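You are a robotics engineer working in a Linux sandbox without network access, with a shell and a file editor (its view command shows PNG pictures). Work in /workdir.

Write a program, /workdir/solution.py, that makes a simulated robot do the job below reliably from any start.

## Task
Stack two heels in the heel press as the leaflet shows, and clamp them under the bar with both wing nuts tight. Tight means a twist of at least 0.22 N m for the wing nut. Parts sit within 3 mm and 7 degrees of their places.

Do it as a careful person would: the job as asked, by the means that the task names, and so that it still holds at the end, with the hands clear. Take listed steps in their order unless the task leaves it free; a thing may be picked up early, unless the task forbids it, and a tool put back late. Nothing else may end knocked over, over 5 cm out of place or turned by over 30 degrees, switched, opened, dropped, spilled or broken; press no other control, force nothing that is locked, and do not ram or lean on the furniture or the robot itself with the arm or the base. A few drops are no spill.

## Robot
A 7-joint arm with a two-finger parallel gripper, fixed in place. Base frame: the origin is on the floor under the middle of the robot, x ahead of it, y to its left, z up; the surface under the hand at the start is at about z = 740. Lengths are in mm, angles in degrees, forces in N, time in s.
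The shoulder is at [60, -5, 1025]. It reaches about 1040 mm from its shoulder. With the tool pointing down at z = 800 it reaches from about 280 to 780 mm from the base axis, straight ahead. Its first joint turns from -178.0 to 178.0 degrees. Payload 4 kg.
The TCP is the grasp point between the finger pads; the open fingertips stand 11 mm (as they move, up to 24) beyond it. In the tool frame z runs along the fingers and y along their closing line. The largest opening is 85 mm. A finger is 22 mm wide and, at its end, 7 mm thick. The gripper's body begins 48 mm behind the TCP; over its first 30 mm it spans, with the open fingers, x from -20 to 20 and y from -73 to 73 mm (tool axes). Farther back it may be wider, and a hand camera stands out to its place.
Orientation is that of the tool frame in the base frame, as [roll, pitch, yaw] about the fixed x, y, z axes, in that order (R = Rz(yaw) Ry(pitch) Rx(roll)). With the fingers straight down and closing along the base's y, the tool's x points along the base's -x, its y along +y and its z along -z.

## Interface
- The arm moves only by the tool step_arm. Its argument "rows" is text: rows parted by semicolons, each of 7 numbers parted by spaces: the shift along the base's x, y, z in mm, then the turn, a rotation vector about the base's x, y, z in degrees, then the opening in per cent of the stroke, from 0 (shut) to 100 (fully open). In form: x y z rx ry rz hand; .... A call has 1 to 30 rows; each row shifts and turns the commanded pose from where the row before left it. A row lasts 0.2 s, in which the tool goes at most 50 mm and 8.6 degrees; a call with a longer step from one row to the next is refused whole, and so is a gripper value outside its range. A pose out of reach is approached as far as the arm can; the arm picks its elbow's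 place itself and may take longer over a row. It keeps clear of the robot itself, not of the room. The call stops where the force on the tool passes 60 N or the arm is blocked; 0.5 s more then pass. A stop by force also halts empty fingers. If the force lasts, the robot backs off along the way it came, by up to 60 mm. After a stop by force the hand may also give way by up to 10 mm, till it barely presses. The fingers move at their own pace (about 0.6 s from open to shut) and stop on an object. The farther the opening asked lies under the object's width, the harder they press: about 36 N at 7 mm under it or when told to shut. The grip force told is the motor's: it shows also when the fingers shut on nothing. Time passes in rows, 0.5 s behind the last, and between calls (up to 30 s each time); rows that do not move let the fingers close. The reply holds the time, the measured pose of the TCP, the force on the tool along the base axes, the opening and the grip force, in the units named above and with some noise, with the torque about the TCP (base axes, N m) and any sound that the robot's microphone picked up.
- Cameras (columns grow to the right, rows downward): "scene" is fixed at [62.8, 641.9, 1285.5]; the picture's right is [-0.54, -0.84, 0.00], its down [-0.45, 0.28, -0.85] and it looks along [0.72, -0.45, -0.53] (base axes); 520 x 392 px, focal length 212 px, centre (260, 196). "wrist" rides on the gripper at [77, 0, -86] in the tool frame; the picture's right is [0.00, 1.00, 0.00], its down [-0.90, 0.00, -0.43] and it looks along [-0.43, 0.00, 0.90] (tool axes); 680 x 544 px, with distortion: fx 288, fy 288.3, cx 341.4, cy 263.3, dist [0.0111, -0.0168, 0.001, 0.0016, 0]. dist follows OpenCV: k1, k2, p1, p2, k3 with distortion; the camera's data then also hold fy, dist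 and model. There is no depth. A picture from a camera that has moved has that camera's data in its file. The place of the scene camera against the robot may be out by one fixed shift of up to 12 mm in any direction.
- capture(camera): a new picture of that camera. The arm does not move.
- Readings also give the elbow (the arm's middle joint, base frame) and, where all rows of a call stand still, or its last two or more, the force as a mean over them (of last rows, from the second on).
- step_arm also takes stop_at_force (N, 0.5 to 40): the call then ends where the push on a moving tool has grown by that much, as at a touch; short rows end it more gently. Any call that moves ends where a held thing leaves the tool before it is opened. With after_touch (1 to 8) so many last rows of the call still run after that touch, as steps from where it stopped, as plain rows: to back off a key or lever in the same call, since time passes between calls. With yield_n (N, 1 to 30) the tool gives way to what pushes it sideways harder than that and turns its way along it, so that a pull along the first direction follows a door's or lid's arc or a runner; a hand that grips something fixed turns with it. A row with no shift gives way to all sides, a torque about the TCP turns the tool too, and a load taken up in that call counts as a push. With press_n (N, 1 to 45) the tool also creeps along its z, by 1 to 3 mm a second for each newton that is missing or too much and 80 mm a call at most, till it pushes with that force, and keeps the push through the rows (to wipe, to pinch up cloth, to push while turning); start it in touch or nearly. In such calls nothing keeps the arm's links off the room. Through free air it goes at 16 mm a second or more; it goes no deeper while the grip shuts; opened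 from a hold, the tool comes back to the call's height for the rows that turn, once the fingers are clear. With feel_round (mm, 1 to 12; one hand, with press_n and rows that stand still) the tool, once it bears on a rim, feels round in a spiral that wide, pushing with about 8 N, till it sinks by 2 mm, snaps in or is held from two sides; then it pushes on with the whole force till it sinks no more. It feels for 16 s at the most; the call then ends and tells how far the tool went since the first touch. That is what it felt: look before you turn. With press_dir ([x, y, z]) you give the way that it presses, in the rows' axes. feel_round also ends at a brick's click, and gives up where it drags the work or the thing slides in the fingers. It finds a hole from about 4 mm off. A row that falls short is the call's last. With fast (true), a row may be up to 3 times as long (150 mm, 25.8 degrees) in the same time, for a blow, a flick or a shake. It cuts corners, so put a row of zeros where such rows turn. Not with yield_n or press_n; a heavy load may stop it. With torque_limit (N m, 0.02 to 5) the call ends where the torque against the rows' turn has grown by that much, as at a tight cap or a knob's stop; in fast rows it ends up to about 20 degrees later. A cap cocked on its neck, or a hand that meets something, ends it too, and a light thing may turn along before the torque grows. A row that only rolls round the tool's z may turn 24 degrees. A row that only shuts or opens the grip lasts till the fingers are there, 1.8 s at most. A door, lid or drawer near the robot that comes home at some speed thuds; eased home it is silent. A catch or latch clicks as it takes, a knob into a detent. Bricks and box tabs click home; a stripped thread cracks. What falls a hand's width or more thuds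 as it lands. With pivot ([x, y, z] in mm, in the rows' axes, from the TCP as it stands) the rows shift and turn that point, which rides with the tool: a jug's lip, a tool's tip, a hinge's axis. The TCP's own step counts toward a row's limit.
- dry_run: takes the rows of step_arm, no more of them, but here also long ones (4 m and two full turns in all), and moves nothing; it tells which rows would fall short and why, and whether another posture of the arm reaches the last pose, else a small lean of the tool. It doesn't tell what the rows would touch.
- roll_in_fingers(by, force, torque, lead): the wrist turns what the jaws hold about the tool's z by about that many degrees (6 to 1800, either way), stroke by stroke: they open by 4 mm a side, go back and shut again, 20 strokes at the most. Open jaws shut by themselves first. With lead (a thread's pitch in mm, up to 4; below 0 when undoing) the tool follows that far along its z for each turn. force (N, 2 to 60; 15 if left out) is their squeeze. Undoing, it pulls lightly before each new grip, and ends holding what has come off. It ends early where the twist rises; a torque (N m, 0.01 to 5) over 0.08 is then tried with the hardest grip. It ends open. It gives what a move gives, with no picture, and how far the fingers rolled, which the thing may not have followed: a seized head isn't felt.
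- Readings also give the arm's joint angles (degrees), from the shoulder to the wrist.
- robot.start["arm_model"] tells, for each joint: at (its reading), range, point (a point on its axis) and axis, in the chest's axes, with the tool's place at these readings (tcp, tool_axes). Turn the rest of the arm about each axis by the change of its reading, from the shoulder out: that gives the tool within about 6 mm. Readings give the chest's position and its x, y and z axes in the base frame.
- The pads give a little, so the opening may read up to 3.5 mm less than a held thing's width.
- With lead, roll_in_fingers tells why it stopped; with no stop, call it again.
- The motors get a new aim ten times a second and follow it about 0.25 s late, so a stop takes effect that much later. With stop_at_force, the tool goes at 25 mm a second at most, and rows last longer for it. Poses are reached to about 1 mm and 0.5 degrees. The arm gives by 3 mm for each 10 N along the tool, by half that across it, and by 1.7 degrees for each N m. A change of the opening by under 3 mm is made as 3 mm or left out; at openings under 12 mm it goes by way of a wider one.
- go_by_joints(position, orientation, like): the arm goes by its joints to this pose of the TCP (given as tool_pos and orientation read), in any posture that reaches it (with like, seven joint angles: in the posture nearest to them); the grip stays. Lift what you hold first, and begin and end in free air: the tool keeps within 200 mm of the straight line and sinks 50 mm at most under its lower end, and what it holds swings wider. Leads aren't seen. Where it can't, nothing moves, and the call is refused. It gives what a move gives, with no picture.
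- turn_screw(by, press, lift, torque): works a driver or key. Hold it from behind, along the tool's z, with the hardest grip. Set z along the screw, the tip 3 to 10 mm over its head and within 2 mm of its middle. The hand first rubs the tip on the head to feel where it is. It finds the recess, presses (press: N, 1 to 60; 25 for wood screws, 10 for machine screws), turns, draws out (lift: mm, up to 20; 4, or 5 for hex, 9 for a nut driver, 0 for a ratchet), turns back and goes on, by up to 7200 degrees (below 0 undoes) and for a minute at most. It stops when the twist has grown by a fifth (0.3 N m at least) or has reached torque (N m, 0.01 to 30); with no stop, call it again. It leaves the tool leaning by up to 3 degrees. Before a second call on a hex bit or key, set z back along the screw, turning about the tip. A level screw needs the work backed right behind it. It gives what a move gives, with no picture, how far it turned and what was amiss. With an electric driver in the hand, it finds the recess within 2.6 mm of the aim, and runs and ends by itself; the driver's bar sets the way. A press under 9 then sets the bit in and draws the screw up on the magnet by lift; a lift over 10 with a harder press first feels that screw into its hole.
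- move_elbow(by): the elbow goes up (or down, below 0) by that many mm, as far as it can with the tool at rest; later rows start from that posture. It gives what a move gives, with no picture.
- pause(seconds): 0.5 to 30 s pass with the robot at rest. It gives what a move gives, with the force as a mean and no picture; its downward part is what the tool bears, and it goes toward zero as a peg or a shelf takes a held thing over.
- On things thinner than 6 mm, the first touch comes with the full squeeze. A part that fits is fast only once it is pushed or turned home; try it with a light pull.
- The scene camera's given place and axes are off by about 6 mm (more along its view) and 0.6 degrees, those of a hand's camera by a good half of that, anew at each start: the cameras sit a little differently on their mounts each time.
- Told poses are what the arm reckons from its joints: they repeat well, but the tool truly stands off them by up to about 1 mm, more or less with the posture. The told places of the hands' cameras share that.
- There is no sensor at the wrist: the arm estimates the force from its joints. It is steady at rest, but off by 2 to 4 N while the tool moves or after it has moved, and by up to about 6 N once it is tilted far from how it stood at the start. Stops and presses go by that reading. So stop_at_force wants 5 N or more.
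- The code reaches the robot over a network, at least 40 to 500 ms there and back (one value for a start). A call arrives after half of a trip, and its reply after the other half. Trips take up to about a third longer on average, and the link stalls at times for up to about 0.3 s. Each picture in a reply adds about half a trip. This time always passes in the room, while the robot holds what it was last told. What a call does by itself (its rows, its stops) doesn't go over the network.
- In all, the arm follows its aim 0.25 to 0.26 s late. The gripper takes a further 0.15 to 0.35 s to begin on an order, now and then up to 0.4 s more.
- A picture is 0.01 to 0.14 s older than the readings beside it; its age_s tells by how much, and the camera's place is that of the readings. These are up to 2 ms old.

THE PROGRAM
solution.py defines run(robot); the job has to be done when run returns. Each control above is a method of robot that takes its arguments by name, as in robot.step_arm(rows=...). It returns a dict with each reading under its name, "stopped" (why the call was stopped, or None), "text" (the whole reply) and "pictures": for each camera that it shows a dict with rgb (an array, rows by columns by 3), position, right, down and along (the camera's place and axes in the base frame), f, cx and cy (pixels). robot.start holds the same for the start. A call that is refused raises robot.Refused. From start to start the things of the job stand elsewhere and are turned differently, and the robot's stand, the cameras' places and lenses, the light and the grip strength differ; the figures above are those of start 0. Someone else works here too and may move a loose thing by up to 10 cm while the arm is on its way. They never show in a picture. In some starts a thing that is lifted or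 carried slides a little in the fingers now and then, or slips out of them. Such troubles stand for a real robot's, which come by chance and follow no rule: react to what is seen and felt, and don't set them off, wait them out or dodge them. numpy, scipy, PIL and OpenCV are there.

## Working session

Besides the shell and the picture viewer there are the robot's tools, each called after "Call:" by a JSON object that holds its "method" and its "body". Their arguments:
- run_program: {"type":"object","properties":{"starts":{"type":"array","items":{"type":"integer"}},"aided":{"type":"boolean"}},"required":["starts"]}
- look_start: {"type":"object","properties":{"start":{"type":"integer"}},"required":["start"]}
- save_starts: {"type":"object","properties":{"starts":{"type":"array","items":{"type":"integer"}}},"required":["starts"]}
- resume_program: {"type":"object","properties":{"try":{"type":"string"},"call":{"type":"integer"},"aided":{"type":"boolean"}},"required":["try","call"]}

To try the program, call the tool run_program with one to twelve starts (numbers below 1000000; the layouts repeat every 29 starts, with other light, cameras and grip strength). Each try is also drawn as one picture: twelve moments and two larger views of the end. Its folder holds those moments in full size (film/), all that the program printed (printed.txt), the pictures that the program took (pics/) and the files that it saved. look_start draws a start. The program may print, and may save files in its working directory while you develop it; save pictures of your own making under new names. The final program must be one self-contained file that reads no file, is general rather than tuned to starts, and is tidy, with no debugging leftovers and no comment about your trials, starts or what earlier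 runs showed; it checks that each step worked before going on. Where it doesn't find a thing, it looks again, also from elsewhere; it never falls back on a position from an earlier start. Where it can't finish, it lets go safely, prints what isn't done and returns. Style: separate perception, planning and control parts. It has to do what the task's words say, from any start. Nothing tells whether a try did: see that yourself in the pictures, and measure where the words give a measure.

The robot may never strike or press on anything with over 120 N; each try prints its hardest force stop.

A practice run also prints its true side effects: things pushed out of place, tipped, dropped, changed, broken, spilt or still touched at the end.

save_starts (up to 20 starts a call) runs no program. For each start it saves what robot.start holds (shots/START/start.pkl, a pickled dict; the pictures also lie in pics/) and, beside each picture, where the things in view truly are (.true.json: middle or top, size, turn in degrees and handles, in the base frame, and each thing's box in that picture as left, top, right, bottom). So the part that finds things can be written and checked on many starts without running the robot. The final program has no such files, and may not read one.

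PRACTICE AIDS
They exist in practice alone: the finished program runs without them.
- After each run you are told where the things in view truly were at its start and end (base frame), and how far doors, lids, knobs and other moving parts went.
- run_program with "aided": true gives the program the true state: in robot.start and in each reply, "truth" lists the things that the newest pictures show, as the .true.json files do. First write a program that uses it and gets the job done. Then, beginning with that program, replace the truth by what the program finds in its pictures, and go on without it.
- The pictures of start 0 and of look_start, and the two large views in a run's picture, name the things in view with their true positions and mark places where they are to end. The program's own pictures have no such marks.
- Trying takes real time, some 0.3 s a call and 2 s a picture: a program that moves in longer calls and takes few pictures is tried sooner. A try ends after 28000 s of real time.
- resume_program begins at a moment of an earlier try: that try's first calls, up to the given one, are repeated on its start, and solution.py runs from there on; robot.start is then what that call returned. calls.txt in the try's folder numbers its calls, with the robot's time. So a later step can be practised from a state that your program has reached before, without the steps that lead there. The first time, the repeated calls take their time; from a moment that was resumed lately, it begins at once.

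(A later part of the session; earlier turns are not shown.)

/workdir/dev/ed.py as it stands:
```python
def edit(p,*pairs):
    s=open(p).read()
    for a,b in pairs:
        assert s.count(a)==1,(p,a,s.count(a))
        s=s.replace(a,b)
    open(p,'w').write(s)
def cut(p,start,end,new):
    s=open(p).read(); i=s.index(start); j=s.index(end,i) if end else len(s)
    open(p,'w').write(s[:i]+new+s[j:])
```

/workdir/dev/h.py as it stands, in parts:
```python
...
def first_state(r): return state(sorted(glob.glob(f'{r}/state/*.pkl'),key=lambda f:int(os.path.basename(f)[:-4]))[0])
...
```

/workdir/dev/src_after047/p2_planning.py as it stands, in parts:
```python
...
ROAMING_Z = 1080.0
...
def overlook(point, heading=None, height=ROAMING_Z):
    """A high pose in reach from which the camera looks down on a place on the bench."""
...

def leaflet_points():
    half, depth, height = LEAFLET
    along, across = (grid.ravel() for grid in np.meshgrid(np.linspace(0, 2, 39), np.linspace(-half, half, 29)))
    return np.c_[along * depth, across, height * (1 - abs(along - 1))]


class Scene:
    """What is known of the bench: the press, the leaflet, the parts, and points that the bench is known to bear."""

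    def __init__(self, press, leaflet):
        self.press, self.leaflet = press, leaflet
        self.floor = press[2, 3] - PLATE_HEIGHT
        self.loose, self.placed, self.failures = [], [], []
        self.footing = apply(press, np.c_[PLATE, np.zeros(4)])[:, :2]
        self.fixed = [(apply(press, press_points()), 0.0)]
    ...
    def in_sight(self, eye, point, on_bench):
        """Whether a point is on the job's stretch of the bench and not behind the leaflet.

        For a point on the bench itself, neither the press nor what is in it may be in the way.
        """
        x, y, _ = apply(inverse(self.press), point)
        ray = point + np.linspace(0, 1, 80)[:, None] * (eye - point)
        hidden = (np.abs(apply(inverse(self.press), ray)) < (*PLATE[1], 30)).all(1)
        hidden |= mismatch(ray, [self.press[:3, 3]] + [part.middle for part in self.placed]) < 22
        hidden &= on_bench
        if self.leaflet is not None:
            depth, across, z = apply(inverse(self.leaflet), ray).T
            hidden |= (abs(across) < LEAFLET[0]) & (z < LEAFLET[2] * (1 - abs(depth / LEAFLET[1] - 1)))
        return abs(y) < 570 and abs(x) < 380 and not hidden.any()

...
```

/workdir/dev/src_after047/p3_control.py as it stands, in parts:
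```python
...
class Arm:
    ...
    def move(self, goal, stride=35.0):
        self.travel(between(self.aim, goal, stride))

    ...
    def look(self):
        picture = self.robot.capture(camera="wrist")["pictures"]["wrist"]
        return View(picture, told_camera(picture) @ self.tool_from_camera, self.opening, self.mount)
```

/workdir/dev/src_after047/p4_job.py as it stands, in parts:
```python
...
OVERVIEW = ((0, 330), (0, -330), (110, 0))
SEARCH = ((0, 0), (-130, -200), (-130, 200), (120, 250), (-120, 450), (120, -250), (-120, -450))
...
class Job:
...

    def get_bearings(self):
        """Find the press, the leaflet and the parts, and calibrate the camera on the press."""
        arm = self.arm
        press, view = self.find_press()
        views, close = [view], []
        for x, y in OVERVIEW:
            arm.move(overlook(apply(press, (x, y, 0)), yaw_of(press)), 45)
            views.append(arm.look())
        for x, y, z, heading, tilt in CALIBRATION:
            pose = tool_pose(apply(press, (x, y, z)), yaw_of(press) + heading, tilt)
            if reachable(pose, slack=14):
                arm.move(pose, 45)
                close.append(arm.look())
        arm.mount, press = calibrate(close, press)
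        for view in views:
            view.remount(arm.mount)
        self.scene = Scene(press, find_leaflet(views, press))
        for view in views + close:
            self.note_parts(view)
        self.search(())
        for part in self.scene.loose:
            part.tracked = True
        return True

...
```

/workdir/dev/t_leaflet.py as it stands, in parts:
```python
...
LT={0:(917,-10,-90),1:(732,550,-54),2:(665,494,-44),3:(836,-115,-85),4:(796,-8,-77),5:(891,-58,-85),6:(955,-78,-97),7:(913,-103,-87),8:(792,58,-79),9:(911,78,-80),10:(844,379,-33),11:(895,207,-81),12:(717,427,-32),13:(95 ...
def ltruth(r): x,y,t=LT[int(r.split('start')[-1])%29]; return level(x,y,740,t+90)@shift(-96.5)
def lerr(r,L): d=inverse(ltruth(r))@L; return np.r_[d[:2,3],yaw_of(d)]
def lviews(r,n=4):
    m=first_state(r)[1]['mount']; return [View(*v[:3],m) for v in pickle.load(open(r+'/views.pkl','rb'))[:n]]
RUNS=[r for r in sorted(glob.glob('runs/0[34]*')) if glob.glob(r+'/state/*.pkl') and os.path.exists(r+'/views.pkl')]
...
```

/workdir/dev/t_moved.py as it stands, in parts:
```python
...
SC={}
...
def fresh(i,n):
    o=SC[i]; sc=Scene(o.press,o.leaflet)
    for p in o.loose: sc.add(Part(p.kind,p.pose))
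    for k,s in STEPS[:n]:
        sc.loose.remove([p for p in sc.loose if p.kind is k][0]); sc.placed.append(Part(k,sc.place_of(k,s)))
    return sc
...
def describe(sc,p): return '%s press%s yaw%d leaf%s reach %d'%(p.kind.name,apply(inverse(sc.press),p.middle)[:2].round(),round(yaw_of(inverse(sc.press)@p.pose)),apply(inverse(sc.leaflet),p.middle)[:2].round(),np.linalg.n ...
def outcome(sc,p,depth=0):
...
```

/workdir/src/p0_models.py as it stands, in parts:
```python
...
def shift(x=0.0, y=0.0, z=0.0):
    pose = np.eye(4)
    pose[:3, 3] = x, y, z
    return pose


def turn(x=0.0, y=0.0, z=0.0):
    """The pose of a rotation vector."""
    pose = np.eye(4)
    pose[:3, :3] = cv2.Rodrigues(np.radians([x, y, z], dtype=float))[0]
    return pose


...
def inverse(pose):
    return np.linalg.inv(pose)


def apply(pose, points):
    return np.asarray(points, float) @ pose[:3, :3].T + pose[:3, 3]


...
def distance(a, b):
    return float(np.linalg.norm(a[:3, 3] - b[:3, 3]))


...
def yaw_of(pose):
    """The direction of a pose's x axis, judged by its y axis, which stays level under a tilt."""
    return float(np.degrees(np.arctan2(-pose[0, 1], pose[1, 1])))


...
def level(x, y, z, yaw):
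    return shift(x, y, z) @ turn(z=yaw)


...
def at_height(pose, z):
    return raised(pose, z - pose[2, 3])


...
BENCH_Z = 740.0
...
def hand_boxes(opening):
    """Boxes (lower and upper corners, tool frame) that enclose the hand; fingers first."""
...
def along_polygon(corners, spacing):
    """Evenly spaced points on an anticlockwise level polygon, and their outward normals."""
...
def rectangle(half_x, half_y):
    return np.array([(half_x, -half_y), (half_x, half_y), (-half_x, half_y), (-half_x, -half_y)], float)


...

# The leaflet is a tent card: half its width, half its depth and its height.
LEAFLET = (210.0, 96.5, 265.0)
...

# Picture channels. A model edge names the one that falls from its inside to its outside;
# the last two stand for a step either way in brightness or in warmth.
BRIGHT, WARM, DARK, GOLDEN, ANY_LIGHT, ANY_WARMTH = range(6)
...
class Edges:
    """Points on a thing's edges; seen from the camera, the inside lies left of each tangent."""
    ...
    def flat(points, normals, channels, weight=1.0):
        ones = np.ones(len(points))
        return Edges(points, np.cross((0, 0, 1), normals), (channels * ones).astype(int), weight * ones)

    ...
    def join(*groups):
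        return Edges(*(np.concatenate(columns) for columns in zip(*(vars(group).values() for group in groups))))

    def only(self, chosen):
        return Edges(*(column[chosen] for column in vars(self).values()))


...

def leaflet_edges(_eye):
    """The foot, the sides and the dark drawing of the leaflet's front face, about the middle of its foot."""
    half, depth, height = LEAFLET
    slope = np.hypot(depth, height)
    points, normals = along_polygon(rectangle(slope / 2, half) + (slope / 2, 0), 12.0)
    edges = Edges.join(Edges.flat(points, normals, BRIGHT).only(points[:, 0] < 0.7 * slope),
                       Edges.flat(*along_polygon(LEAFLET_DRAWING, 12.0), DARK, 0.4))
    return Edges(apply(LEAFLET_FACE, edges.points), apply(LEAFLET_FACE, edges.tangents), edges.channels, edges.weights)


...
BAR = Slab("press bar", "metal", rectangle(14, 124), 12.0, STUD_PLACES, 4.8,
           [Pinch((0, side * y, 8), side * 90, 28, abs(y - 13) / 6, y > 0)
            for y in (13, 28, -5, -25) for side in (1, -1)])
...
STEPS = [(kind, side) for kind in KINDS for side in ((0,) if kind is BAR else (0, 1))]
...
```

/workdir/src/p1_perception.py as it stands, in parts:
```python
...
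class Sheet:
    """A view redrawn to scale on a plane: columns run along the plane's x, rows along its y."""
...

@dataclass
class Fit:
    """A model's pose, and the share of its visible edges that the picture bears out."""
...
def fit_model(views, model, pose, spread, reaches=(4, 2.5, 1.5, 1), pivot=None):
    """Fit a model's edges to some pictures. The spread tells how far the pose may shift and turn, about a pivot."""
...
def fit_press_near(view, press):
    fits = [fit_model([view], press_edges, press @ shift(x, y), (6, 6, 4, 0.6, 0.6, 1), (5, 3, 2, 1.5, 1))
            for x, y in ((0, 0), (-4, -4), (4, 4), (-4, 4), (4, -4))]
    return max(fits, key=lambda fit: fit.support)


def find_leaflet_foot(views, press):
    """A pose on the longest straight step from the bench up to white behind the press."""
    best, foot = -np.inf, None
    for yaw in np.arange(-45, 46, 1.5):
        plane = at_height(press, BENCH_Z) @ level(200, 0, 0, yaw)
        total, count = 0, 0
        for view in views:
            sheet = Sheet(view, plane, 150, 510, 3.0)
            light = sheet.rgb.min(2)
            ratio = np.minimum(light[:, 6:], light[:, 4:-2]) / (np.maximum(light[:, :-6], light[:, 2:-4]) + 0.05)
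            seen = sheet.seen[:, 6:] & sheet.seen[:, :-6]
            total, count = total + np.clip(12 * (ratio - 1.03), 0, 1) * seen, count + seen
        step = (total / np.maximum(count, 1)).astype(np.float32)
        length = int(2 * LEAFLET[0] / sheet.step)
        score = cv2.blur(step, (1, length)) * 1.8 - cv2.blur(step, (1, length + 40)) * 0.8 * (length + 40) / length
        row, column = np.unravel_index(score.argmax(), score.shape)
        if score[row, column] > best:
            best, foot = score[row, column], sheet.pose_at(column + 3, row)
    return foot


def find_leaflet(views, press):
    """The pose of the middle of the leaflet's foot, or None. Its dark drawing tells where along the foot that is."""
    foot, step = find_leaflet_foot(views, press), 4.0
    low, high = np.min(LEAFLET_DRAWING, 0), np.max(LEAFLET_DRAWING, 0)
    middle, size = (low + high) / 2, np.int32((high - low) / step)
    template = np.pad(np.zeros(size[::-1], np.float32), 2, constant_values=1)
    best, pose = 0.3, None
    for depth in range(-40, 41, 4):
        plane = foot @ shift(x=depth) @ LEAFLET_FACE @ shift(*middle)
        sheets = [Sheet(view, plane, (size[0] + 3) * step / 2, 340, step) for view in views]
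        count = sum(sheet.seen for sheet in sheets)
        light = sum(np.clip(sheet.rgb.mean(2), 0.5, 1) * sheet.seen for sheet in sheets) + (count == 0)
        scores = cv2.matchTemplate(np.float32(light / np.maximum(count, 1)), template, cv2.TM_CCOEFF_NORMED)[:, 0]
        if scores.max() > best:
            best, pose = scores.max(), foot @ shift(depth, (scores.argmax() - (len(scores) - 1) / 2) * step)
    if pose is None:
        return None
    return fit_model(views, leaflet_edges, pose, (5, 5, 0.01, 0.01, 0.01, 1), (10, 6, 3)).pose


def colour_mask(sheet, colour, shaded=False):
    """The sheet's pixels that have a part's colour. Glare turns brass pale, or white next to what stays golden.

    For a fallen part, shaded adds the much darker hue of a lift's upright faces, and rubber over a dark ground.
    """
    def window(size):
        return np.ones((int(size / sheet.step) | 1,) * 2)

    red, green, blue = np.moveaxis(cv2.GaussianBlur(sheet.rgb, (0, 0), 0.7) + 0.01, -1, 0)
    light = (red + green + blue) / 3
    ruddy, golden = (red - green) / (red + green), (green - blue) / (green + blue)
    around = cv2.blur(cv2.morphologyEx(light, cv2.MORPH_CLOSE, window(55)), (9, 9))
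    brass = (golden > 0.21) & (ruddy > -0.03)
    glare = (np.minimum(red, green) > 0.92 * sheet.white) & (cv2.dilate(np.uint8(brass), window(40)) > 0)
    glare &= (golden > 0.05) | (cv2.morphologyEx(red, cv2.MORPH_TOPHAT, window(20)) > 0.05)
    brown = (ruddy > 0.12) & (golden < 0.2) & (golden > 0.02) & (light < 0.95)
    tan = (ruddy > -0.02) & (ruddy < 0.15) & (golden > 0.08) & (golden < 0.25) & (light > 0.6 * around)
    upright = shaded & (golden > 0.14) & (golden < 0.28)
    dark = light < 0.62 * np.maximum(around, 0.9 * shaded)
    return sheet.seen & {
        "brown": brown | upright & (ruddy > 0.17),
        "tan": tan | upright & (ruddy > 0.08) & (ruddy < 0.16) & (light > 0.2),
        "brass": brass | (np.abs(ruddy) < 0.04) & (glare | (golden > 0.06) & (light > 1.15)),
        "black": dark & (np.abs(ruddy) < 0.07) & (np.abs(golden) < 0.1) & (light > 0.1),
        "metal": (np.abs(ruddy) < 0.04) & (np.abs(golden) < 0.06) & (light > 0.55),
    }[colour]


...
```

```bash
cd /workdir; cp -r src dev/src_after049; python3 - <<'E'
exec(open('dev/ed.py').read())
cut('src/p0_models.py','# The leaflet is a tent card','\n# Picture channels','''# The leaflet is a tent card: half its width, its profile from the foot of its face backwards, and that face.
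LEAFLET_HALF = 210.0
LEAFLET_PROFILE = ((0.0, 153.0, 196.0), (0.0, 265.0, 0.0))
LEAFLET_FACE = turn(y=-60)
# Its dark drawing of the press from above, and the light bar in that: their middle on the face, and half their sizes.
DRAWING_MIDDLE, DRAWING, DRAWN_BAR = (51.0, -100.0), (34.0, 84.0), (8.5, 77.0)
''')
cut('src/p0_models.py','def leaflet_edges(_eye):','@dataclass\nclass Pinch','''def leaflet_edges(_eye):
    """The sides and the drawing of the leaflet's face, about the middle of its foot."""
    points, normals = along_polygon(rectangle(100, LEAFLET_HALF) + (100, 0), 12.0)
    edges = Edges.join(Edges.flat(points, normals, BRIGHT, 0.4).only(normals[:, 1] != 0),
                       Edges.flat(*along_polygon(rectangle(*DRAWING) + DRAWING_MIDDLE, 8.0), DARK))
    return Edges(apply(LEAFLET_FACE, edges.points), apply(LEAFLET_FACE, edges.tangents), edges.channels, edges.weights)


''')
cut('src/p1_perception.py','def find_leaflet_foot(views, press):','def colour_mask(','''def find_leaflet(views, press):
    """The pose of the middle of the leaflet's foot, found by its drawing of the press from above; or None."""
    step, rim = 4.0, 10.0
    up, left = np.meshgrid(*(np.abs(np.arange(-half - rim, half + rim + 1, step)) for half in DRAWING))
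    template = np.float32((up > DRAWING[0]) | (left > DRAWING[1]) | (up < DRAWN_BAR[0]) & (left < DRAWN_BAR[1]))
    best, pose = 0.0, None
    for yaw, depth in itertools.product(range(-36, 37, 4), range(50, 380, 6)):
        foot = at_height(press, BENCH_Z) @ level(depth, 0, 0, yaw)
        plane = foot @ LEAFLET_FACE @ shift(*DRAWING_MIDDLE)
        sheets = [Sheet(view, plane, DRAWING[0] + rim, 400, step) for view in views]
        count = sum(sheet.seen for sheet in sheets)
        light = sum(np.clip(sheet.rgb.mean(2), 0.5, 1) * sheet.seen for sheet in sheets) + (count == 0)
        scores = cv2.matchTemplate(np.float32(light / np.maximum(count, 1)), template, cv2.TM_CCOEFF_NORMED)[:, 0]
        if scores.max() > best:
            best, pose = scores.max(), foot @ shift(y=(scores.argmax() - (len(scores) - 1) / 2) * step)
        DBG.append((scores.max(), foot @ shift(y=(scores.argmax() - (len(scores) - 1) / 2) * step)))
    if pose is None:
        return None
    return fit_model(views, leaflet_edges, pose, (5, 5, 0.01, 0.01, 0.01, 2), (6, 4, 2.5, 1.5)).pose


''')
cut('src/p2_planning.py','def leaflet_points():','class Scene:','''def leaflet_points():
    depths, heights = LEAFLET_PROFILE
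    along, across = np.meshgrid(np.linspace(0, 2, 43), np.linspace(-LEAFLET_HALF, LEAFLET_HALF, 29))
    along = along.ravel()
    return np.c_[np.interp(along, (0, 1, 2), depths), across.ravel(), np.interp(along, (0, 1, 2), heights)]


''')
edit('src/p2_planning.py',("(abs(across) < LEAFLET[0]) & (z < LEAFLET[2] * (1 - abs(depth / LEAFLET[1] - 1)))","(abs(across) < LEAFLET_HALF) & (z < np.interp(depth, *LEAFLET_PROFILE, -10, -10))"))
edit('dev/t_leaflet.py',("shift(-96.5)","shift(-99)"))
E
cat > /tmp/a.py <<'E'
import sys; A=sys.argv[1:]; sys.argv=sys.argv[:1]
exec(open('/workdir/dev/t_leaflet.py').read())
for r in RUNS[int(A[0])::int(A[1])]:
    try: sc=first_state(r)[0]['scene']
    except Exception: continue
    if len(sc.placed): continue
    V=lviews(r); DBG=[]; t=time.process_time(); L=find_leaflet(V,sc.press); t=time.process_time()-t
    b,p=max(DBG,key=lambda d:d[0]); o=max(s for s,q in DBG if distance(q,ltruth(r))>45)
    f=fit_press_near(V[0],sc.press); rel=inverse(sc.press)@ltruth(r)
    print(r[5:],'%.2f %.2f'%(b,o),lerr(r,p).round(),lerr(r,L).round(1),'v0 %.0f'%distance(f.pose,sc.press),'rel',rel[:2,3].round(),round(yaw_of(rel)),'%.0fs'%t,flush=True)
E
(OMP_NUM_THREADS=1 timeout 560 python3 /tmp/a.py 0 2 > /tmp/l0.txt 2>&1 &  OMP_NUM_THREADS=1 timeout 560 python3 /tmp/a.py 1 2 > /tmp/l1.txt 2>&1; wait); cat /tmp/l0.txt /tmp/l1.txt | sort -k2 -n | awk '{$1=$1};1' | cut -c1-100
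```

```text
030_start42 0.75 0.40 [-7. -2. 4.] [-0.6 0.5 0.3] v0 0 rel [ 181. -110.] 4 2s
043_start42 0.75 0.41 [-7. -2. 4.] [-0.3 0.7 0.3] v0 1 rel [ 180. -111.] 4 2s
049_start216 0.76 0.41 [ 3. -0. 0.] [-0.2 -0.5 0.2] v0 0 rel [ 180. -110.] 4 2s
043_start13 0.77 0.45 [4. 2. 0.] [-0.3 1.9 0.4] v0 0 rel [ 180. -112.] 4 2s
045_start159 0.78 0.41 [ 8. -1. -3.] [ 0.5 -0.2 -0.1] v0 0 rel [173. -82.] 7 2s
048_start180 0.78 0.40 [ 5. -0. -1.] [-0.4 -1.5 -0. ] v0 0 rel [180. -65.] -7 2s
049_start191 0.78 0.41 [-0. -4. 2.] [ 0.1 -0.8 0.3] v0 0 rel [ 163. -140.] 14 2s
049_start209 0.78 0.40 [ 5. -2. -1.] [ 0.1 -0.1 0.2] v0 1 rel [179. -66.] -7 2s
041_start67 0.79 0.45 [ 5. -2. -2.] [-0.6 0.3 -0.4] v0 0 rel [187. 11.] 10 2s
044_start159 0.79 0.39 [ 8. -1. -3.] [ 0.5 -0.3 -0.2] v0 0 rel [174. -82.] 7 2s
047_start187 0.79 0.43 [ 3. -1. -0.] [-0.2 -0.5 0.3] v0 1 rel [ 181. -109.] 4 2s
048_start191 0.79 0.39 [-1. -5. 2.] [-0.7 -1. 0.1] v0 0 rel [ 163. -139.] 14 2s
036_start62 0.80 0.39 [ 0. -2. -1.] [-0.7 -1. 0. ] v0 1 rel [ 173. -129.] 13 2s
044_start156 0.80 0.35 [ 5. -1. -1.] [-0.2 -1.1 -0.4] v0 1 rel [170. 94.] 9 2s
046_start188 0.80 0.38 [-0. -2. 1.] [-2.3 -2.6 -0.3] v0 1 rel [176. -79.] 7 2s
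049_start220 0.80 0.39 [ 7. -1. -2.] [ 0.5 -1.5 0.1] v0 1 rel [ 163. -139.] 14 2s
030_start29 0.81 0.43 [ 9. 1. -4.] [ 0.4 0.4 -0.2] v0 0 rel [191. -11.] 0 2s
036_start35 0.81 0.40 [ 4. -0. -1.] [-1.9 -1.5 0.2] v0 1 rel [181. -65.] -7 2s
042_start35 0.81 0.39 [ 4. -0. -1.] [-1.8 -1.4 0.1] v0 0 rel [181. -65.] -7 2s
044_start161 0.81 0.39 [ 2. -1. 1.] [ 0.2 -0.6 0.3] v0 1 rel [164. -21.] 3 2s
046_start183 0.81 0.41 [ 6. 1. -2.] [-0.4 -1.1 -0.5] v0 0 rel [187. 12.] 10 2s
036_start38 0.82 0.43 [ 7. 3. -2.] [ 0.8 0.9 -0.3] v0 0 rel [186. 10.] 10 2s
041_start35 0.82 0.40 [ 4. -0. -1.] [-2.1 -1.1 0.2] v0 1 rel [181. -65.] -7 2s
043_start62 0.82 0.39 [ 0. -2. -1.] [-1.1 -1.4 -0. ] v0 1 rel [ 173. -129.] 13 2s
045_start153 0.83 0.42 [-1. -1. 1.] [1.9 0.8 0.6] v0 0 rel [167. -63.] 11 2s
046_start174 0.83 0.37 [ 8. 1. -4.] [ 0.5 0.9 -0. ] v0 1 rel [191. -11.] 0 2s
046_start190 0.83 0.40 [2. 0. 1.] [0.4 0.3 0.4] v0 0 rel [164. -22.] 3 2s
047_start174 0.83 0.38 [ 8. 1. -4.] [ 0.6 1.1 -0. ] v0 1 rel [191. -11.] 0 2s
044_start145 0.84 0.48 [-3. 1. 0.] [-0.7 1.5 -0.3] v0 1 rel [191. -11.] 0 2s
048_start185 0.84 0.35 [-2. 2. -1.] [-1.6 1.5 -0.5] v0 1 rel [171. 92.] 9 2s
048_start193 0.84 0.35 [ 5. 1. -2.] [ 0.4 0.7 -0.4] v0 0 rel [129. 5.] 2 2s
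043_start35 0.85 0.40 [ 4. -1. -2.] [-3.1 -1.8 0.2] v0 1 rel [181. -64.] -6 2s
041_start37 0.86 0.39 [-2. 1. 1.] [0.2 0. 0.4] v0 0 rel [168. -62.] 11 2s
045_start164 0.86 0.37 [ 5. 1. -2.] [ 0.4 0.3 -0.2] v0 1 rel [129. 5.] 2 2s
042_start37 0.87 0.39 [-3. 1. 1.] [ 0. -0.3 0.4] v0 0 rel [168. -61.] 11 2s
045_start154 0.87 0.43 [ 6. 0. -2.] [ 1.1 -1.8 -0.5] v0 1 rel [186. 12.] 10 2s
046_start164 0.87 0.37 [ 5. 1. -2.] [ 0.5 0.5 -0.2] v0 1 rel [129. 5.] 2 2s
047_start164 0.87 0.37 [ 5. 1. -2.] [ 0.6 0.5 -0.2] v0 1 rel [129. 5.] 2 2s
047_start177 0.87 0.44 [ 3. -1. -1.] [-0.2 0. -0.5] v0 0 rel [160. -73.] 5 2s
036_start61 0.88 0.46 [ 2. -0. -1.] [-0.6 1.2 -0.5] v0 1 rel [161. -74.] 5 2s
043_start33 0.88 0.36 [ 0. -1. -1.] [-1.5 -0.5 0.2] v0 0 rel [ 173. -130.] 13 2s
045_start147 0.88 0.41 [ 3. 1. -0.] [0.4 0.9 0.1] v0 0 rel [143. -75.] 0 2s
048_start182 0.88 0.37 [-3. 0. 1.] [-0.2 -0.8 0.2] v0 0 rel [168. -61.] 11 2s
049_start206 0.88 0.48 [ 3. -1. -1.] [-0.3 -0.5 -0.3] v0 1 rel [160. -74.] 5 2s
049_start222 0.88 0.36 [ 7. -1. -3.] [ 2.6 -1.7 -1. ] v0 1 rel [127. 7.] 3 2s
030_start33 0.89 0.36 [ 0. -1. -1.] [-1.7 -0.6 0.1] v0 0 rel [ 173. -130.] 13 2s
044_start33 0.89 0.36 [ 1. -1. -1.] [-1.4 -0.3 0.3] v0 0 rel [ 173. -130.] 13 2s
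046_start178 0.89 0.36 [ 1. 2. -1.] [-1.2 -0.6 0.3] v0 0 rel [ 173. -130.] 13 2s
048_start177 0.89 0.44 [ 3. -1. -1.] [-0.3 -0.1 -0.5] v0 1 rel [160. -73.] 5 2s
030_start34 0.90 0.42 [ 3. -0. -1.] [-0.8 -1.2 0. ] v0 1 rel [166. -66.] 5 2s
042_start39 0.90 0.40 [ 0. -1. 0.] [-0.4 0. -0.4] v0 0 rel [191. -99.] 12 2s
036_start36 0.91 0.45 [-1. -3. 1.] [ 0.4 -1.2 0.5] v0 0 rel [187. -58.] 3 2s
036_start39 0.91 0.41 [-0. -1. -0.] [-0.5 -0.7 -0.4] v0 0 rel [191. -99.] 12 2s
036_start63 0.91 0.41 [ 4. -0. -1.] [ 0.4 -1.9 -0. ] v0 0 rel [165. -66.] 5 2s
042_start128 0.91 0.39 [ 2. -3. -1.] [-0.4 -0.6 -0.2] v0 0 rel [185. -27.] 13 2s
042_start36 0.91 0.45 [-1. -3. 1.] [ 0.2 -1.3 0.5] v0 0 rel [187. -58.] 3 2s
044_start148 0.91 0.46 [ 3. -1. -1.] [-0.2 -0.3 -0.5] v0 1 rel [160. -73.] 5 2s
046_start181 0.91 0.42 [-1. -3. 1.] [ 0.1 -1.1 0.6] v0 0 rel [187. -59.] 3 2s
047_start179 0.91 0.41 [ 3. 0. -1.] [-0.4 -0.2 -0. ] v0 1 rel [166. -67.] 5 2s
042_start94 0.92 0.43 [-1. -3. 1.] [-0.1 -0.4 0.6] v0 1 rel [187. -59.] 3 1s
047_start176 0.92 0.40 [ 2. -1. -1.] [-0.3 -0. -0.1] v0 1 rel [144. -73.] 1 2s
048_start176 0.92 0.40 [ 2. -1. -1.] [-0.2 -0.1 -0. ] v0 1 rel [144. -73.] 1 2s
048_start204 0.92 0.36 [-2. -0. 1.] [-1.1 -0.3 0.1] v0 0 rel [182. -14.] -9 2s
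030_start30 0.93 0.37 [-2. -1. 1.] [-1.9 -0.5 0.1] v0 0 rel [182. -14.] -9 2s
041_start92 0.93 0.43 [ 4. -0. -1.] [ 0.5 -1.9 -0.1] v0 0 rel [165. -66.] 5 2s
041_start99 0.93 0.38 [ 2. 2. -1.] [-0.3 -0.3 -0.2] v0 0 rel [186. -27.] 13 2s
042_start92 0.93 0.44 [ 3. -1. -1.] [ 0.3 -2.2 -0.1] v0 0 rel [165. -66.] 5 1s
042_start99 0.93 0.38 [ 2. 1. -1.] [-0.6 -0.8 -0.3] v0 0 rel [186. -27.] 13 2s
043_start128 0.93 0.39 [ 2. 1. -1.] [-0.5 -1.1 -0.3] v0 0 rel [185. -26.] 13 2s
044_start163 0.93 0.42 [ 1. -2. -0.] [ 0.4 -0.9 0.4] v0 1 rel [162. -76.] 4 2s
045_start150 0.93 0.43 [ 4. -1. -1.] [ 0.9 -2.1 -0.2] v0 1 rel [165. -65.] 5 2s
046_start175 0.93 0.37 [-2. -1. 1.] [-1.6 -1. 0.1] v0 1 rel [182. -13.] -9 2s
046_start186 0.93 0.42 [ 3. 1. -1.] [ 0.2 -0.9 -0.3] v0 1 rel [185. -27.] 13 2s
049_start205 0.93 0.41 [ 3. -2. -1.] [-0.1 -0.8 -0.1] v0 1 rel [143. -72.] 1 2s
030_start32 0.94 0.44 [ 4. -2. -1.] [ 1.8 -1.4 -0.7] v0 1 rel [159. -72.] 5 2s
041_start47 0.94 0.40 [ 1. -1. 0.] [-0.7 -0.2 0.6] v0 0 rel [163. -77.] 4 2s
047_start184 0.94 0.39 [-1. -1. -0.] [-0.7 0.2 -0.6] v0 1 rel [192. -99.] 12 2s
049_start213 0.94 0.40 [ 0. 0. -0.] [ 0.4 0.6 -0.3] v0 1 rel [ 191. -100.] 12 2s
044_start146 0.95 0.37 [-2. -1. 1.] [-0.7 -0.5 0.2] v0 1 rel [182. -14.] -9 2s
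045_start155 0.95 0.39 [1. 1. 0.] [ 0.9 1.4 -0.2] v0 0 rel [ 190. -101.] 12 2s
045_start160 0.95 0.39 [-1. -3. -0.] [-1.8 -2.1 -0.1] v0 1 rel [180. -66.] 8 2s
046_start192 0.95 0.42 [-0. -1. 0.] [-1.7 -0.9 0.5] v0 0 rel [164. -76.] 4 2s
047_start189 0.95 0.40 [ 1. -1. -0.] [-0.5 -0.8 -0.1] v0 1 rel [179. -68.] 8 2s
```

```bash
cd /workdir; python3 - <<'E'
exec(open('dev/ed.py').read())
edit('src/p1_perception.py',("""        DBG.append((scores.max(), foot @ shift(y=(scores.argmax() - (len(scores) - 1) / 2) * step)))
""",""),("    best, pose = 0.0, None\n    for yaw, depth","    best, pose = 0.55, None\n    for yaw, depth"))
E
cat > /tmp/c.py <<'E'
import sys,re; sys.argv=sys.argv[:1]
exec(open('/workdir/dev/t_leaflet.py').read())
def poses(r):
    for l in open(r+'/joints.txt'):
        v=re.findall(r'\[([^\]]*)\]',l); p,o,j,e=[np.array(eval(x)) for x in v[:4]]
        T=shift(*p); T[:3,:3]=Rotation.from_euler('xyz',o,degrees=True).as_matrix()
        yield int(l.split()[0]),T,float(l.split()[-2]),j,e
al,ac=(g.ravel() for g in np.meshgrid(np.linspace(0,2,140),np.linspace(-210,210,106)))
LP=np.c_[np.interp(al,(0,1,2),LEAFLET_PROFILE[0]),ac,np.interp(al,(0,1,2),LEAFLET_PROFILE[1])]
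def gap(T,w,P):
    B=hand_boxes(round(w)); L=apply(inverse(T),P); L=L[(np.abs(L[:,0]-25)<160)&(np.abs(L[:,1])<160)]
    if not len(L): return 99,-1,None
    g=np.linalg.norm(np.maximum(B[:,0]-L[:,None],L[:,None]-B[:,1]).clip(0),axis=2); i,k=np.unravel_index(g.argmin(),g.shape); return g.min(),k,L[i]
E
cat /tmp/c.py > dev/t_gap.py; cat > /tmp/a.py <<'E'
exec(open('/workdir/dev/t_gap.py').read())
for r in ('runs/049_start222','runs/047_start164','runs/048_start193'):
    V=lviews(r,30); print(r,len(V))
    for i,v in enumerate(V):
        f=fit_model([v],leaflet_edges,ltruth(r),(5,5,.01,.01,.01,2),(8,6,4,2.5,1.5))
        if f.seen>.4: print(i,v.tool[:3,3].round(),lerr(r,f.pose).round(1),'%.2f %.2f'%(f.support,f.seen))
r='runs/049_start222'; P=apply(ltruth(r),LP)
for n,T,w,j,e in poses(r):
    g,k,q=gap(T,w,P)
    if g<(16 if n>25 else 60): print(n,T[:3,3],'w',w,'gap %.1f'%g,k,q)
E
python3 /tmp/a.py; grep -n "^ROAMING_Z\|^CALIBRATION" -A2 src/*.py; head -12 runs/049_start222/joints.txt | cut -c1-160
```

```text
runs/049_start222 11
0 [ 510.   85. 1080.] [ 3.4 -1.2 -1.2] 0.94 0.90
1 [ 507.  429. 1081.] [-0.8 -1.9 -1.3] 0.99 0.51
2 [ 507. -231. 1080.] [ 6.5 -0.3 -0.7] 0.99 0.76
3 [ 618.  100. 1081.] [ 2.2 -0.4 -0.9] 0.87 1.00
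6 [507.  99. 889.] [ 3.2 -2.6 -1.3] 0.81 0.42
8 [552.  70. 909.] [ 5.9 -2.3 -2.3] 0.58 0.69
10 [ 358.  180. 1080.] [ 3.  -2.1 -1.4] 0.99 0.67
runs/047_start164 20
0 [ 506.  158. 1080.] [ 0.6 -0.2 -0. ] 0.96 0.88
1 [ 507.  427. 1080.] [ 3.4 -0.5 -0.3] 0.97 0.48
2 [ 508. -234. 1080.] [-3.6  0.2 -0.1] 0.99 0.76
3 [ 619.   96. 1080.] [-0.2 -0.8  0.1] 0.99 1.00
6 [508.  96. 888.] [-0.3  1.   0.1] 0.97 0.41
8 [554.  66. 908.] [ 0.8  0.7 -0.3] 0.73 0.71
10 [ 527.   69. 1080.] [-0.4 -0.3  0.1] 0.99 0.92
11 [ 510.   19. 1081.] [-1.  -0.   0.1] 0.99 0.90
12 [ 516.  126. 1081.] [ 0.3 -0.2  0.1] 0.98 0.92
13 [ 514.   45. 1081.] [-0.4  0.2  0.1] 0.99 0.89
14 [ 542.  -99. 1080.] [-1.9 -0.3  0. ] 0.99 0.86
15 [ 520.   40. 1081.] [-0.7 -0.2  0.2] 0.99 0.92
16 [ 491.  -97. 1080.] [-2.   0.2  0.1] 0.99 0.82
17 [ 727. -163. 1079.] [-2.2 -1.1 -0.1] 0.99 0.90
18 [ 490. -122. 1081.] [-2.1  0.   0. ] 0.99 0.81
19 [ 464. -180. 1080.] [-2.9  0.1 -0. ] 0.99 0.77
runs/048_start193 13
0 [ 509.   84. 1080.] [ 0.2  0.2 -0.2] 0.99 0.90
1 [ 506.  430. 1079.] [ 1.8  0.7 -0.6] 0.99 0.52
2 [ 507. -230. 1080.] [-1.2  0.3 -0.3] 0.99 0.76
3 [ 617.  100. 1080.] [ 0.1  0.  -0.2] 0.99 1.00
6 [507.  99. 886.] [-0.2  0.8 -0.3] 0.98 0.43
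8 [552.  70. 905.] [ 1.5  0.7 -0.8] 0.65 0.70
10 [ 509.   87. 1080.] [-0.1  0.4 -0.3] 0.99 0.90
11 [ 484. -140. 1080.] [-0.8  0.5 -0.2] 0.99 0.80
12 [ 479. -181. 1080.] [-0.9  0.4 -0.3] 0.99 0.78
105 [658.8 214.1 782.7] w 64.8 gap 11.4 16 [111.93  21.85 -74.88]
106 [658.6 214.3 762.8] w 64.8 gap 1.6 16 [102.79  21.46 -80.44]
107 [658.8 214.3 763.1] w 51.2 gap 1.8 16 [104.78  21.59 -83.92]
185 [ 797.3 -167.6  865.9] w 58.0 gap 5.8 9 [ 17.16 -64.6  -22.98]
186 [ 797.6 -167.9  786.6] w 58.0 gap 0.0 11 [ -0.06 -66.65 -62.27]
187 [ 797.9 -167.6  766.2] w 58.0 gap 0.0 11 [-13.86 -67.23 -63.33]
188 [ 797.8 -167.6  767. ] w 42.0 gap 0.0 11 [-16.96 -67.37 -59.43]
189 [ 798.1 -167.4  866.5] w 42.0 gap 6.3 10 [ 25.53 -64.04 -31.97]
src/p2_planning.py:8:ROAMING_Z = 1080.0
src/p2_planning.py-9-HOPELESS = 30.0  # The doubt of a grip that cannot do what it is meant for.
src/p2_planning.py-10-
--
src/p4_job.py:12:CALIBRATION = ((-60, 0, 200, 0, 0), (-60, 0, 110, 0, 0), (-70, 0, 130, 0, 25),
src/p4_job.py-13-               (-25, 30, 150, -80, 0), (-25, -30, 150, 80, 0), (-30, 0, 130, 135, 0))
src/p4_job.py-14-
1 step_arm [425.1, 53.9, 1119.4] [179.9, 0.1, 180.0] [-46.3, 25.9, -84.7, 83.4, 25.8, 93.5, 143.9] [175.0, -136.1, 1406.1] 85.2 1.4
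2 go_by_joints [508.4, 85.5, 1079.7] [179.9, -18.1, 10.9] [8.1, 7.4, -3.0, 95.2, 0.6, 59.3, -0.3] [113.9, 2.0, 1441.8] 85.2 9.8
4 step_arm [506.3, 429.7, 1080.1] [180.0, -17.8, -0.2] [48.7, 35.1, -4.0, 54.0, 16.5, 80.1, -53.3] [223.1, 177.8, 1369.1] 85.2 13.8
6 step_arm [506.4, -230.1, 1079.9] [-180.0, -18.1, -0.1] [-21.3, 15.1, 16.3, 85.7, -16.3, 65.8, 41.3] [162.1, -46.1, 1429.9] 85.2 18.9
8 step_arm [616.7, 100.4, 1080.4] [-179.9, -18.0, -0.1] [17.0, 22.3, 7.6, 75.0, 0.3, 65.2, -10.6] [215.1, 41.9, 1414.1] 85.2 22.5
10 step_arm [516.9, 99.6, 959.1] [-179.8, 0.0, 0.0] [17.2, 25.8, 7.7, 89.8, -3.9, 64.7, -8.6] [237.1, 48.9, 1403.0] 85.2 25.4
12 step_arm [516.6, 99.5, 869.2] [-179.9, 0.0, -0.1] [16.6, 32.4, 6.8, 97.6, -4.9, 50.3, -7.7] [278.1, 59.1, 1379.8] 85.2 28.0
14 step_arm [506.5, 99.3, 889.2] [-179.9, -25.0, 0.2] [29.9, 19.8, 16.3, 123.8, 4.3, 12.9, -19.5] [188.1, 67.0, 1419.9] 85.2 30.9
16 step_arm [551.3, 130.1, 909.2] [179.9, 0.3, -79.9] [35.0, 36.6, 34.2, 86.5, -22.2, 63.8, -76.1] [272.0, 140.1, 1360.2] 85.2 35.9
18 step_arm [551.6, 69.6, 908.9] [-179.8, 0.0, 79.9] [3.6, 33.0, -6.7, 87.9, 4.2, 59.5, 68.5] [288.0, 9.0, 1378.2] 85.2 42.4
20 step_arm [546.6, 100.1, 889.4] [-179.9, 0.2, 135.0] [-0.9, 35.9, -20.1, 89.2, 14.1, 57.3, 111.6] [304.8, -9.1, 1366.9] 85.2 46.1
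22 step_arm [546.6, 100.1, 889.5] [-179.9, 0.2, 135.0] [-0.9, 35.8, -20.1, 89.2, 14.1, 57.3, 111.6] [304.8, -9.1, 1366.9] 73.3 73.2
```

```bash
cd /workdir; python3 - <<'E'
exec(open('dev/ed.py').read())
edit('src/p4_job.py',
("""    def get_bearings(self):
""",'''    def view_over(self, press, x, y):
        """The view from high over a place beside the press."""
        self.arm.move(at_height(self.arm.aim, ROAMING_Z), 45)
        self.arm.move(overlook(apply(press, (x, y, 0)), yaw_of(press)), 45)
        return self.arm.look()

    def get_bearings(self):
'''),
("""        views, close = [view], []
        for x, y in OVERVIEW:
            arm.move(overlook(apply(press, (x, y, 0)), yaw_of(press)), 45)
            views.append(arm.look())
""","""        views, close = [view] + [self.view_over(press, x, y) for x, y in OVERVIEW], []
"""),
("""        self.scene = Scene(press, find_leaflet(views, press))
""","""        leaflet = find_leaflet(views, press)
        for x, y in SEARCH:
            if leaflet is None:
                views.append(self.view_over(press, x, y))
                leaflet = find_leaflet(views[-3:], press)
        self.scene = Scene(press, leaflet)
"""))
E
sed -n 45,57p src/p2_planning.py; cat dev/t_plan.py | head -50; cat dev/t_moved.py | head -70
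```

```text
def between(start, goal, stride=35.0, swing=7.5, laps=0):
    """Poses along a straight line, the last being the goal; laps adds whole turns about the vertical."""
    yaw = wrap(yaw_of(goal) - yaw_of(start)) + 360 * laps
    lean = difference(start, turn(z=-yaw) @ goal)[3:]
    count = max(1, int(np.ceil(max(distance(start, goal) / stride, (abs(yaw) + np.linalg.norm(lean)) / swing))))
    poses = []
    for share in np.arange(1, count + 1) / count:
        pose = turn(z=share * yaw) @ turn(*(share * lean)) @ start
        pose[:3, 3] = (1 - share) * start[:3, 3] + share * goal[:3, 3]
        poses.append(pose)
    return poses


exec(open('/workdir/dev/h.py').read())
cal=pickle.load(open('/tmp/cal.pkl','rb'))
KN={k.name:k for k in KINDS}
def scene_of(i):
    m,P,L=cal[i]; sc=Scene(P,L)
    for n,c,y in truth(i):
        if n not in KN: continue
        k=KN[n]
        if k is NUT: pose=resting(k,k.LYING,c,y-90,sc.floor)
        else: pose=resting(k,np.eye(4),c,y+90,sc.floor)
        p=Part(k,pose)
        if all(np.linalg.norm(p.middle-q.middle)>10 for q in sc.loose): sc.loose.append(p)
    sc.footing=np.r_[sc.footing,[p.middle[:2] for p in sc.loose]]
    return sc
if __name__=='__main__':
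  for i in SV:
    sc=scene_of(i); out=[]; t=time.time(); cur=hover_for(sc,tool_pose(sc.press[:3,3],yaw_of(sc.press)))
    def go(goal,o):
        global cur
        r=plan_route(sc,cur,goal,o)
        if r is None: out.append('NOROUTE'+(str([(p[:3,3],round(yaw_of(p)),round(180-slant_of(p)),np.array(arm_demands(p)), round(clearance(at_height(p,sc.travel_z),o,sc.obstacles(),sc.floor))) for p in (cur,goal)]) if len(sys.argv)>1 else ''))
        cur=goal
    for k in KINDS:
        for side,p in enumerate([p for p in sc.loose if p.kind is k]):
            txt=k.name.split()[0]+':'
            for step in range(4):
                g=best_grip(sc,onward_grips(sc,p))
                if g and not p.lying:
                    txt+='D%d/%d'%(g.tilt,g.opening-g.pinch.width); go(g.tool,g.opening)
                    T=sc.place_of(k,side)@inverse(g.held)
                    if k is not NUT and k is not BAR:
                        if room_at(sc,sc.obstacles([p]),T,g.pinch.width) is None: txt+='!NOROOM'
                        go(T,g.pinch.width)
                    sc.loose.remove(p); sc.placed.append(Part(k,sc.place_of(k,side))); break
                if not g:
                    g=best_grip(sc,shifting_grips(sc,p))
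                    if not g: txt+='BLOCKED'; break
                go(hover_for(sc,g.tool),g.opening); go(g.tool,g.opening)
                rest=g.rest; r=plan_set_down(sc,p,g.held,g.pinch.width,rest)
                txt+='s%d/%d:%d '%(g.tilt,g.opening-g.pinch.width,slant_of(rest))
                if r is None: txt+='NOSPOT'; break
                go(r[0]@inverse(g.held),g.pinch.width); p.pose=r[0]
                if slant_of(p.pose)<40: p.pose=resting(k,np.eye(4),p.middle,yaw_of(p.pose),sc.floor)
            out.append(txt)
    print(i,'%.0fs'%(time.time()-t),' | '.join(out))
exec(open('/workdir/dev/h.py').read())
from collections import Counter
import copy
SC={}
for r in sorted(glob.glob('/workdir/runs/0[23][0-9]_*')):
    if int(r.split('/')[-1][:3])<27: 
        if int(r.split('/')[-1][:3])<26: continue
    fs=sorted(glob.glob(r+'/state/*.pkl'),key=lambda f:int(f.split('/')[-1][:-4]))
    if not fs: continue
    try: j,a=state(fs[0])
    except Exception as e: continue
    sc=j['scene']
    if len(sc.loose)==13: SC[int(r.split('start')[-1])%29]=sc
def fresh(i,n):
    o=SC[i]; sc=Scene(o.press,o.leaflet)
    for p in o.loose: sc.add(Part(p.kind,p.pose))
    for k,s in STEPS[:n]:
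        sc.loose.remove([p for p in sc.loose if p.kind is k][0]); sc.placed.append(Part(k,sc.place_of(k,s)))
    return sc
def overlaps(sc,p,gap=1.0):
    hull=cv2.convexHull(np.float32(apply(p.pose,p.kind.hull)[:,:2]))
    o=np.concatenate([pts for pts,_ in sc.fixed]+[apply(q.pose,q.kind.shell) for q in sc.known if q is not p]); o=o[o[:,2]<sc.floor+22]
    o=o[np.linalg.norm(o[:,:2]-p.middle[:2],axis=1)<135]
    if sc.leaflet is not None:
        d,a,_=apply(inverse(sc.leaflet),apply(p.pose,p.kind.hull)).T
        if ((d>-gap)&(d<193)&(abs(a)<210+gap)).any(): return True
    return any(cv2.pointPolygonTest(hull,(float(x),float(y)),True)>-gap for x,y in o[:,:2])
def describe(sc,p): return '%s press%s yaw%d leaf%s reach %d'%(p.kind.name,apply(inverse(sc.press),p.middle)[:2].round(),round(yaw_of(inverse(sc.press)@p.pose)),apply(inverse(sc.leaflet),p.middle)[:2].round(),np.linalg.norm(p.middle[:2]-SHOULDER[:2]))
def outcome(sc,p,depth=0):
    for q in sc.loose:
        if q is not p and q.kind is p.kind: sc.loose.remove(q); break
    plan=next_grip(sc,p.kind)
    if plan is None: return 'NONE'
    g,f=plan
    if f is dragging_grips:
        if depth>1: return 'drag NO-END'
        g.part.pose=shift(*g.way)@g.part.pose; sc.footing=np.r_[sc.footing,[g.part.middle[:2]]]; return 'drag>'+outcome(sc,p,depth+1)
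    if f is onward_grips and not g.part.wrong_way_up: return 'direct'
    r=plan_set_down(sc,g.part,g.held,g.pinch.width,g.rest)
    return f.__name__+('' if g.part is p else '-other')+('' if r else ' NOSPOT')
if __name__=='__main__':
    rng=np.random.default_rng(int(sys.argv[1])); C=Counter(); print(sorted(SC)); T0=time.time(); rep=0
    while time.time()-T0<float(sys.argv[2]):
        rep+=1; i=rng.choice(list(SC)); n=int(rng.choice([1,3,5,7,9,10,10,12,12,12])); sc=fresh(i,n); k=STEPS[n][0]
        p=[q for q in sc.loose if q.kind is k][-1]; p0=p.pose
        while True:
            a=rng.uniform(0,2*np.pi); r=rng.uniform(20,100); p.pose=shift(r*np.cos(a),r*np.sin(a))@p0@shift(*k.middle)@(turn(x=0) if k is NUT else turn(z=rng.normal(0,10)))@shift(*-k.middle)
            if not overlaps(sc,p): break
        sc.footing=np.r_[sc.footing,[p.middle[:2]]]; t=time.time(); o=outcome(sc,p); C['max time',''] =max(C['max time',''],time.time()-t); C[k.name.split()[-1],o]+=1
        if 'NO' in o: print(i,o,describe(sc,p),flush=True)
    for key in sorted(C): print(key,C[key])
```

```bash
cd /workdir; python3 - <<'E'
exec(open('dev/ed.py').read())
edit('dev/t_moved.py',("exec(open('/workdir/dev/h.py').read())","import sys; _A=sys.argv; sys.argv=sys.argv[:1]; exec(open('/workdir/dev/t_leaflet.py').read()); sys.argv=_A"),
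("runs/0[23][0-9]_*","runs/0[34][0-9]_*"),("if len(sc.loose)==13: SC[int(r.split('start')[-1])%29]=sc","if len(sc.loose)==13: sc.leaflet=ltruth(r); SC[int(r.split('start')[-1])%29]=sc"))
E
cat > /tmp/a.py <<'E'
src=open('/workdir/dev/t_moved.py').read(); exec(src[:src.index("if __name__=='__main__':\n    rng")])
for i in sorted(SC):
    out=[]
    for n in range(13):
        k=STEPS[n][0]
        if n and STEPS[n-1][0] is k: continue
        for idx in range(1+(k is not BAR)):
            sc=fresh(i,n); p=[q for q in sc.loose if q.kind is k][idx]
            o=outcome(sc,p); out.append({'direct':'.','onward_grips':'o','shifting_grips':'s'}.get(o,'['+o+' '+describe(sc,p)+']'))
    print(i,''.join(out),flush=True)
E
(OMP_NUM_THREADS=1 timeout 560 python3 /tmp/a.py > /tmp/l0.txt 2>&1 &  OMP_NUM_THREADS=1 timeout 560 python3 dev/t_moved.py 5 420 > /tmp/l1.txt 2>&1; wait); cat /tmp/l0.txt /tmp/l1.txt
```

```text
Traceback (most recent call last):
  File "/tmp/a.py", line 1, in <module>
    src=open('/workdir/dev/t_moved.py').read(); exec(src[:src.index("if __name__=='__main__':\n    rng")])
                                                ~~~~^^^^^^^^^^^^^^^^^^^^^^^^^^^^^^^^^^^^^^^^^^^^^^^^^^^^^^
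  File "<string>", line 13, in <module>
AttributeError: 'NoneType' object has no attribute 'loose'
Traceback (most recent call last):
  File "/workdir/dev/t_moved.py", line 13, in <module>
    if len(sc.loose)==13: sc.leaflet=ltruth(r); SC[int(r.split('start')[-1])%29]=sc
           ^^^^^^^^
AttributeError: 'NoneType' object has no attribute 'loose'
```

```bash
cd /workdir; sed -i 's/if len(sc.loose)==13:/if sc and len(sc.loose)==13:/' dev/t_moved.py
(OMP_NUM_THREADS=1 timeout 560 python3 /tmp/a.py > /tmp/l0.txt 2>&1 &  OMP_NUM_THREADS=1 timeout 560 python3 dev/t_moved.py 5 420 > /tmp/l1.txt 2>&1; wait); cat /tmp/l0.txt /tmp/l1.txt
```

```text
0 [moving_grips largest heel lift press[128. 288.] yaw15 leaf[-65. 299.] reach 750]...[moving_grips medium heel lift press[ 64. 429.] yaw173 leaf[-130.  439.] reach 760]......oo
1 .[moving_grips largest heel lift press[197. 366.] yaw28 leaf[-45. 378.] reach 840]..[moving_grips medium heel lift press[167. 259.] yaw17 leaf[-57. 267.] reach 778]......o[moving_grips wing nut press[-80. 132.] yaw31 leaf[-282.  103.] reach 509]
2 ...[moving_grips large heel lift press[ 80. 409.] yaw-153 leaf[-53. 483.] reach 735].......[moving_grips wing nut press[105.  24.] yaw76 leaf[-36.  97.] reach 640]o
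3 ...........oo
4 ...........o[drag>moving_grips wing nut press[97.  4.] yaw54 leaf[-44. 148.] reach 573]
5 ....[moving_grips medium heel lift press[ 109. -370.] yaw-15 leaf[ -84. -297.] reach 769].[moving_grips small heel lift press[169. 217.] yaw173 leaf[ 29. 282.] reach 767]....o[moving_grips wing nut press[121.  27.] yaw-2 leaf[-36.  97.] reach 688]
6 ..[moving_grips large heel lift press[147. 210.] yaw162 leaf[-67. 271.] reach 792]......[moving_grips rubber heel tip press[  79. -324.] yaw101 leaf[ -67. -268.] reach 768].oo
7 ...........oo
8 .......[moving_grips small heel lift press[  84. -133.] yaw-178 leaf[-96. -55.] reach 552]...oo
9 [moving_grips largest heel lift press[ 160. -287.] yaw-11 leaf[ -78. -290.] reach 764][moving_grips largest heel lift press[166. 381.] yaw50 leaf[ 44. 366.] reach 850].........oo
10 ...[moving_grips large heel lift press[236. 195.] yaw5 leaf[106. 279.] reach 771].......oo
11 [moving_grips largest heel lift press[ 175. -231.] yaw41 leaf[ -48. -319.] reach 751][moving_grips largest heel lift press[ 15. 389.] yaw101 leaf[-107.  318.] reach 760]..[moving_grips medium heel lift press[ 88. -16.] yaw171 leaf[-100.  -92.] reach 658]......oo
12 [moving_grips largest heel lift press[ 132. -295.] yaw-26 leaf[-112. -249.] reach 765]......[moving_grips small heel lift press[  46. -393.] yaw-95 leaf[-219. -325.] reach 764]...[moving_grips wing nut press[-73.  -3.] yaw158 leaf[-246.   82.] reach 442]o
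13 [moving_grips largest heel lift press[  55. -298.] yaw33 leaf[-138. -179.] reach 757]....[moving_grips medium heel lift press[180. 326.] yaw66 leaf[ 30. 434.] reach 843].....oo
14 ....[moving_grips medium heel lift press[92. 93.] yaw-144 leaf[-61. 182.] reach 614]......[moving_grips wing nut press[-124.  -80.] yaw169 leaf[-297.   38.] reach 399][moving_grips wing nut press[106. -32.] yaw156 leaf[-63.  56.] reach 622]
15 ....[moving_grips medium heel lift press[153. 333.] yaw-133 leaf[ 32. 401.] reach 775]......oo
16 ......[moving_grips small heel lift press[178. 317.] yaw-28 leaf[ 31. 338.] reach 763][moving_grips small heel lift press[ 186. -355.] yaw-146 leaf[   6. -333.] reach 787]...o[moving_grips wing nut press[-79. 107.] yaw-47 leaf[-236.  142.] reach 451]
17 ....[moving_grips medium heel lift press[209. 172.] yaw121 leaf[121. 291.] reach 855]......[moving_grips wing nut press[84. 97.] yaw-174 leaf[-19. 248.] reach 716][drag>onward_grips wing nut press[-145.   22.] yaw-135 leaf[-259.  231.] reach 477]
18 ........[moving_grips rubber heel tip press[  66. -362.] yaw8 leaf[-117. -279.] reach 756]..o[moving_grips wing nut press[ 83. 100.] yaw-128 leaf[-68. 182.] reach 569]
19 .........[moving_grips rubber heel tip press[ 223. -266.] yaw-174 leaf[  83. -277.] reach 757].oo
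[0, 1, 2, 3, 4, 5, 6, 7, 8, 9, 10, 11, 12, 13, 14, 15, 16, 17, 18, 19]
Traceback (most recent call last):
  File "/workdir/dev/t_moved.py", line 49, in <module>
    sc.footing=np.r_[sc.footing,[p.middle[:2]]]; t=time.time(); o=outcome(sc,p); C['max time',''] =max(C['max time',''],time.time()-t); C[k.name.split()[-1],o]+=1
                                                                  ~~~~~~~^^^^^^
  File "/workdir/dev/t_moved.py", line 32, in outcome
    plan=next_grip(sc,p.kind)
  File "<string>", line 1557, in next_grip
Trouble: the fingers have no room at the rubber heel tip
```

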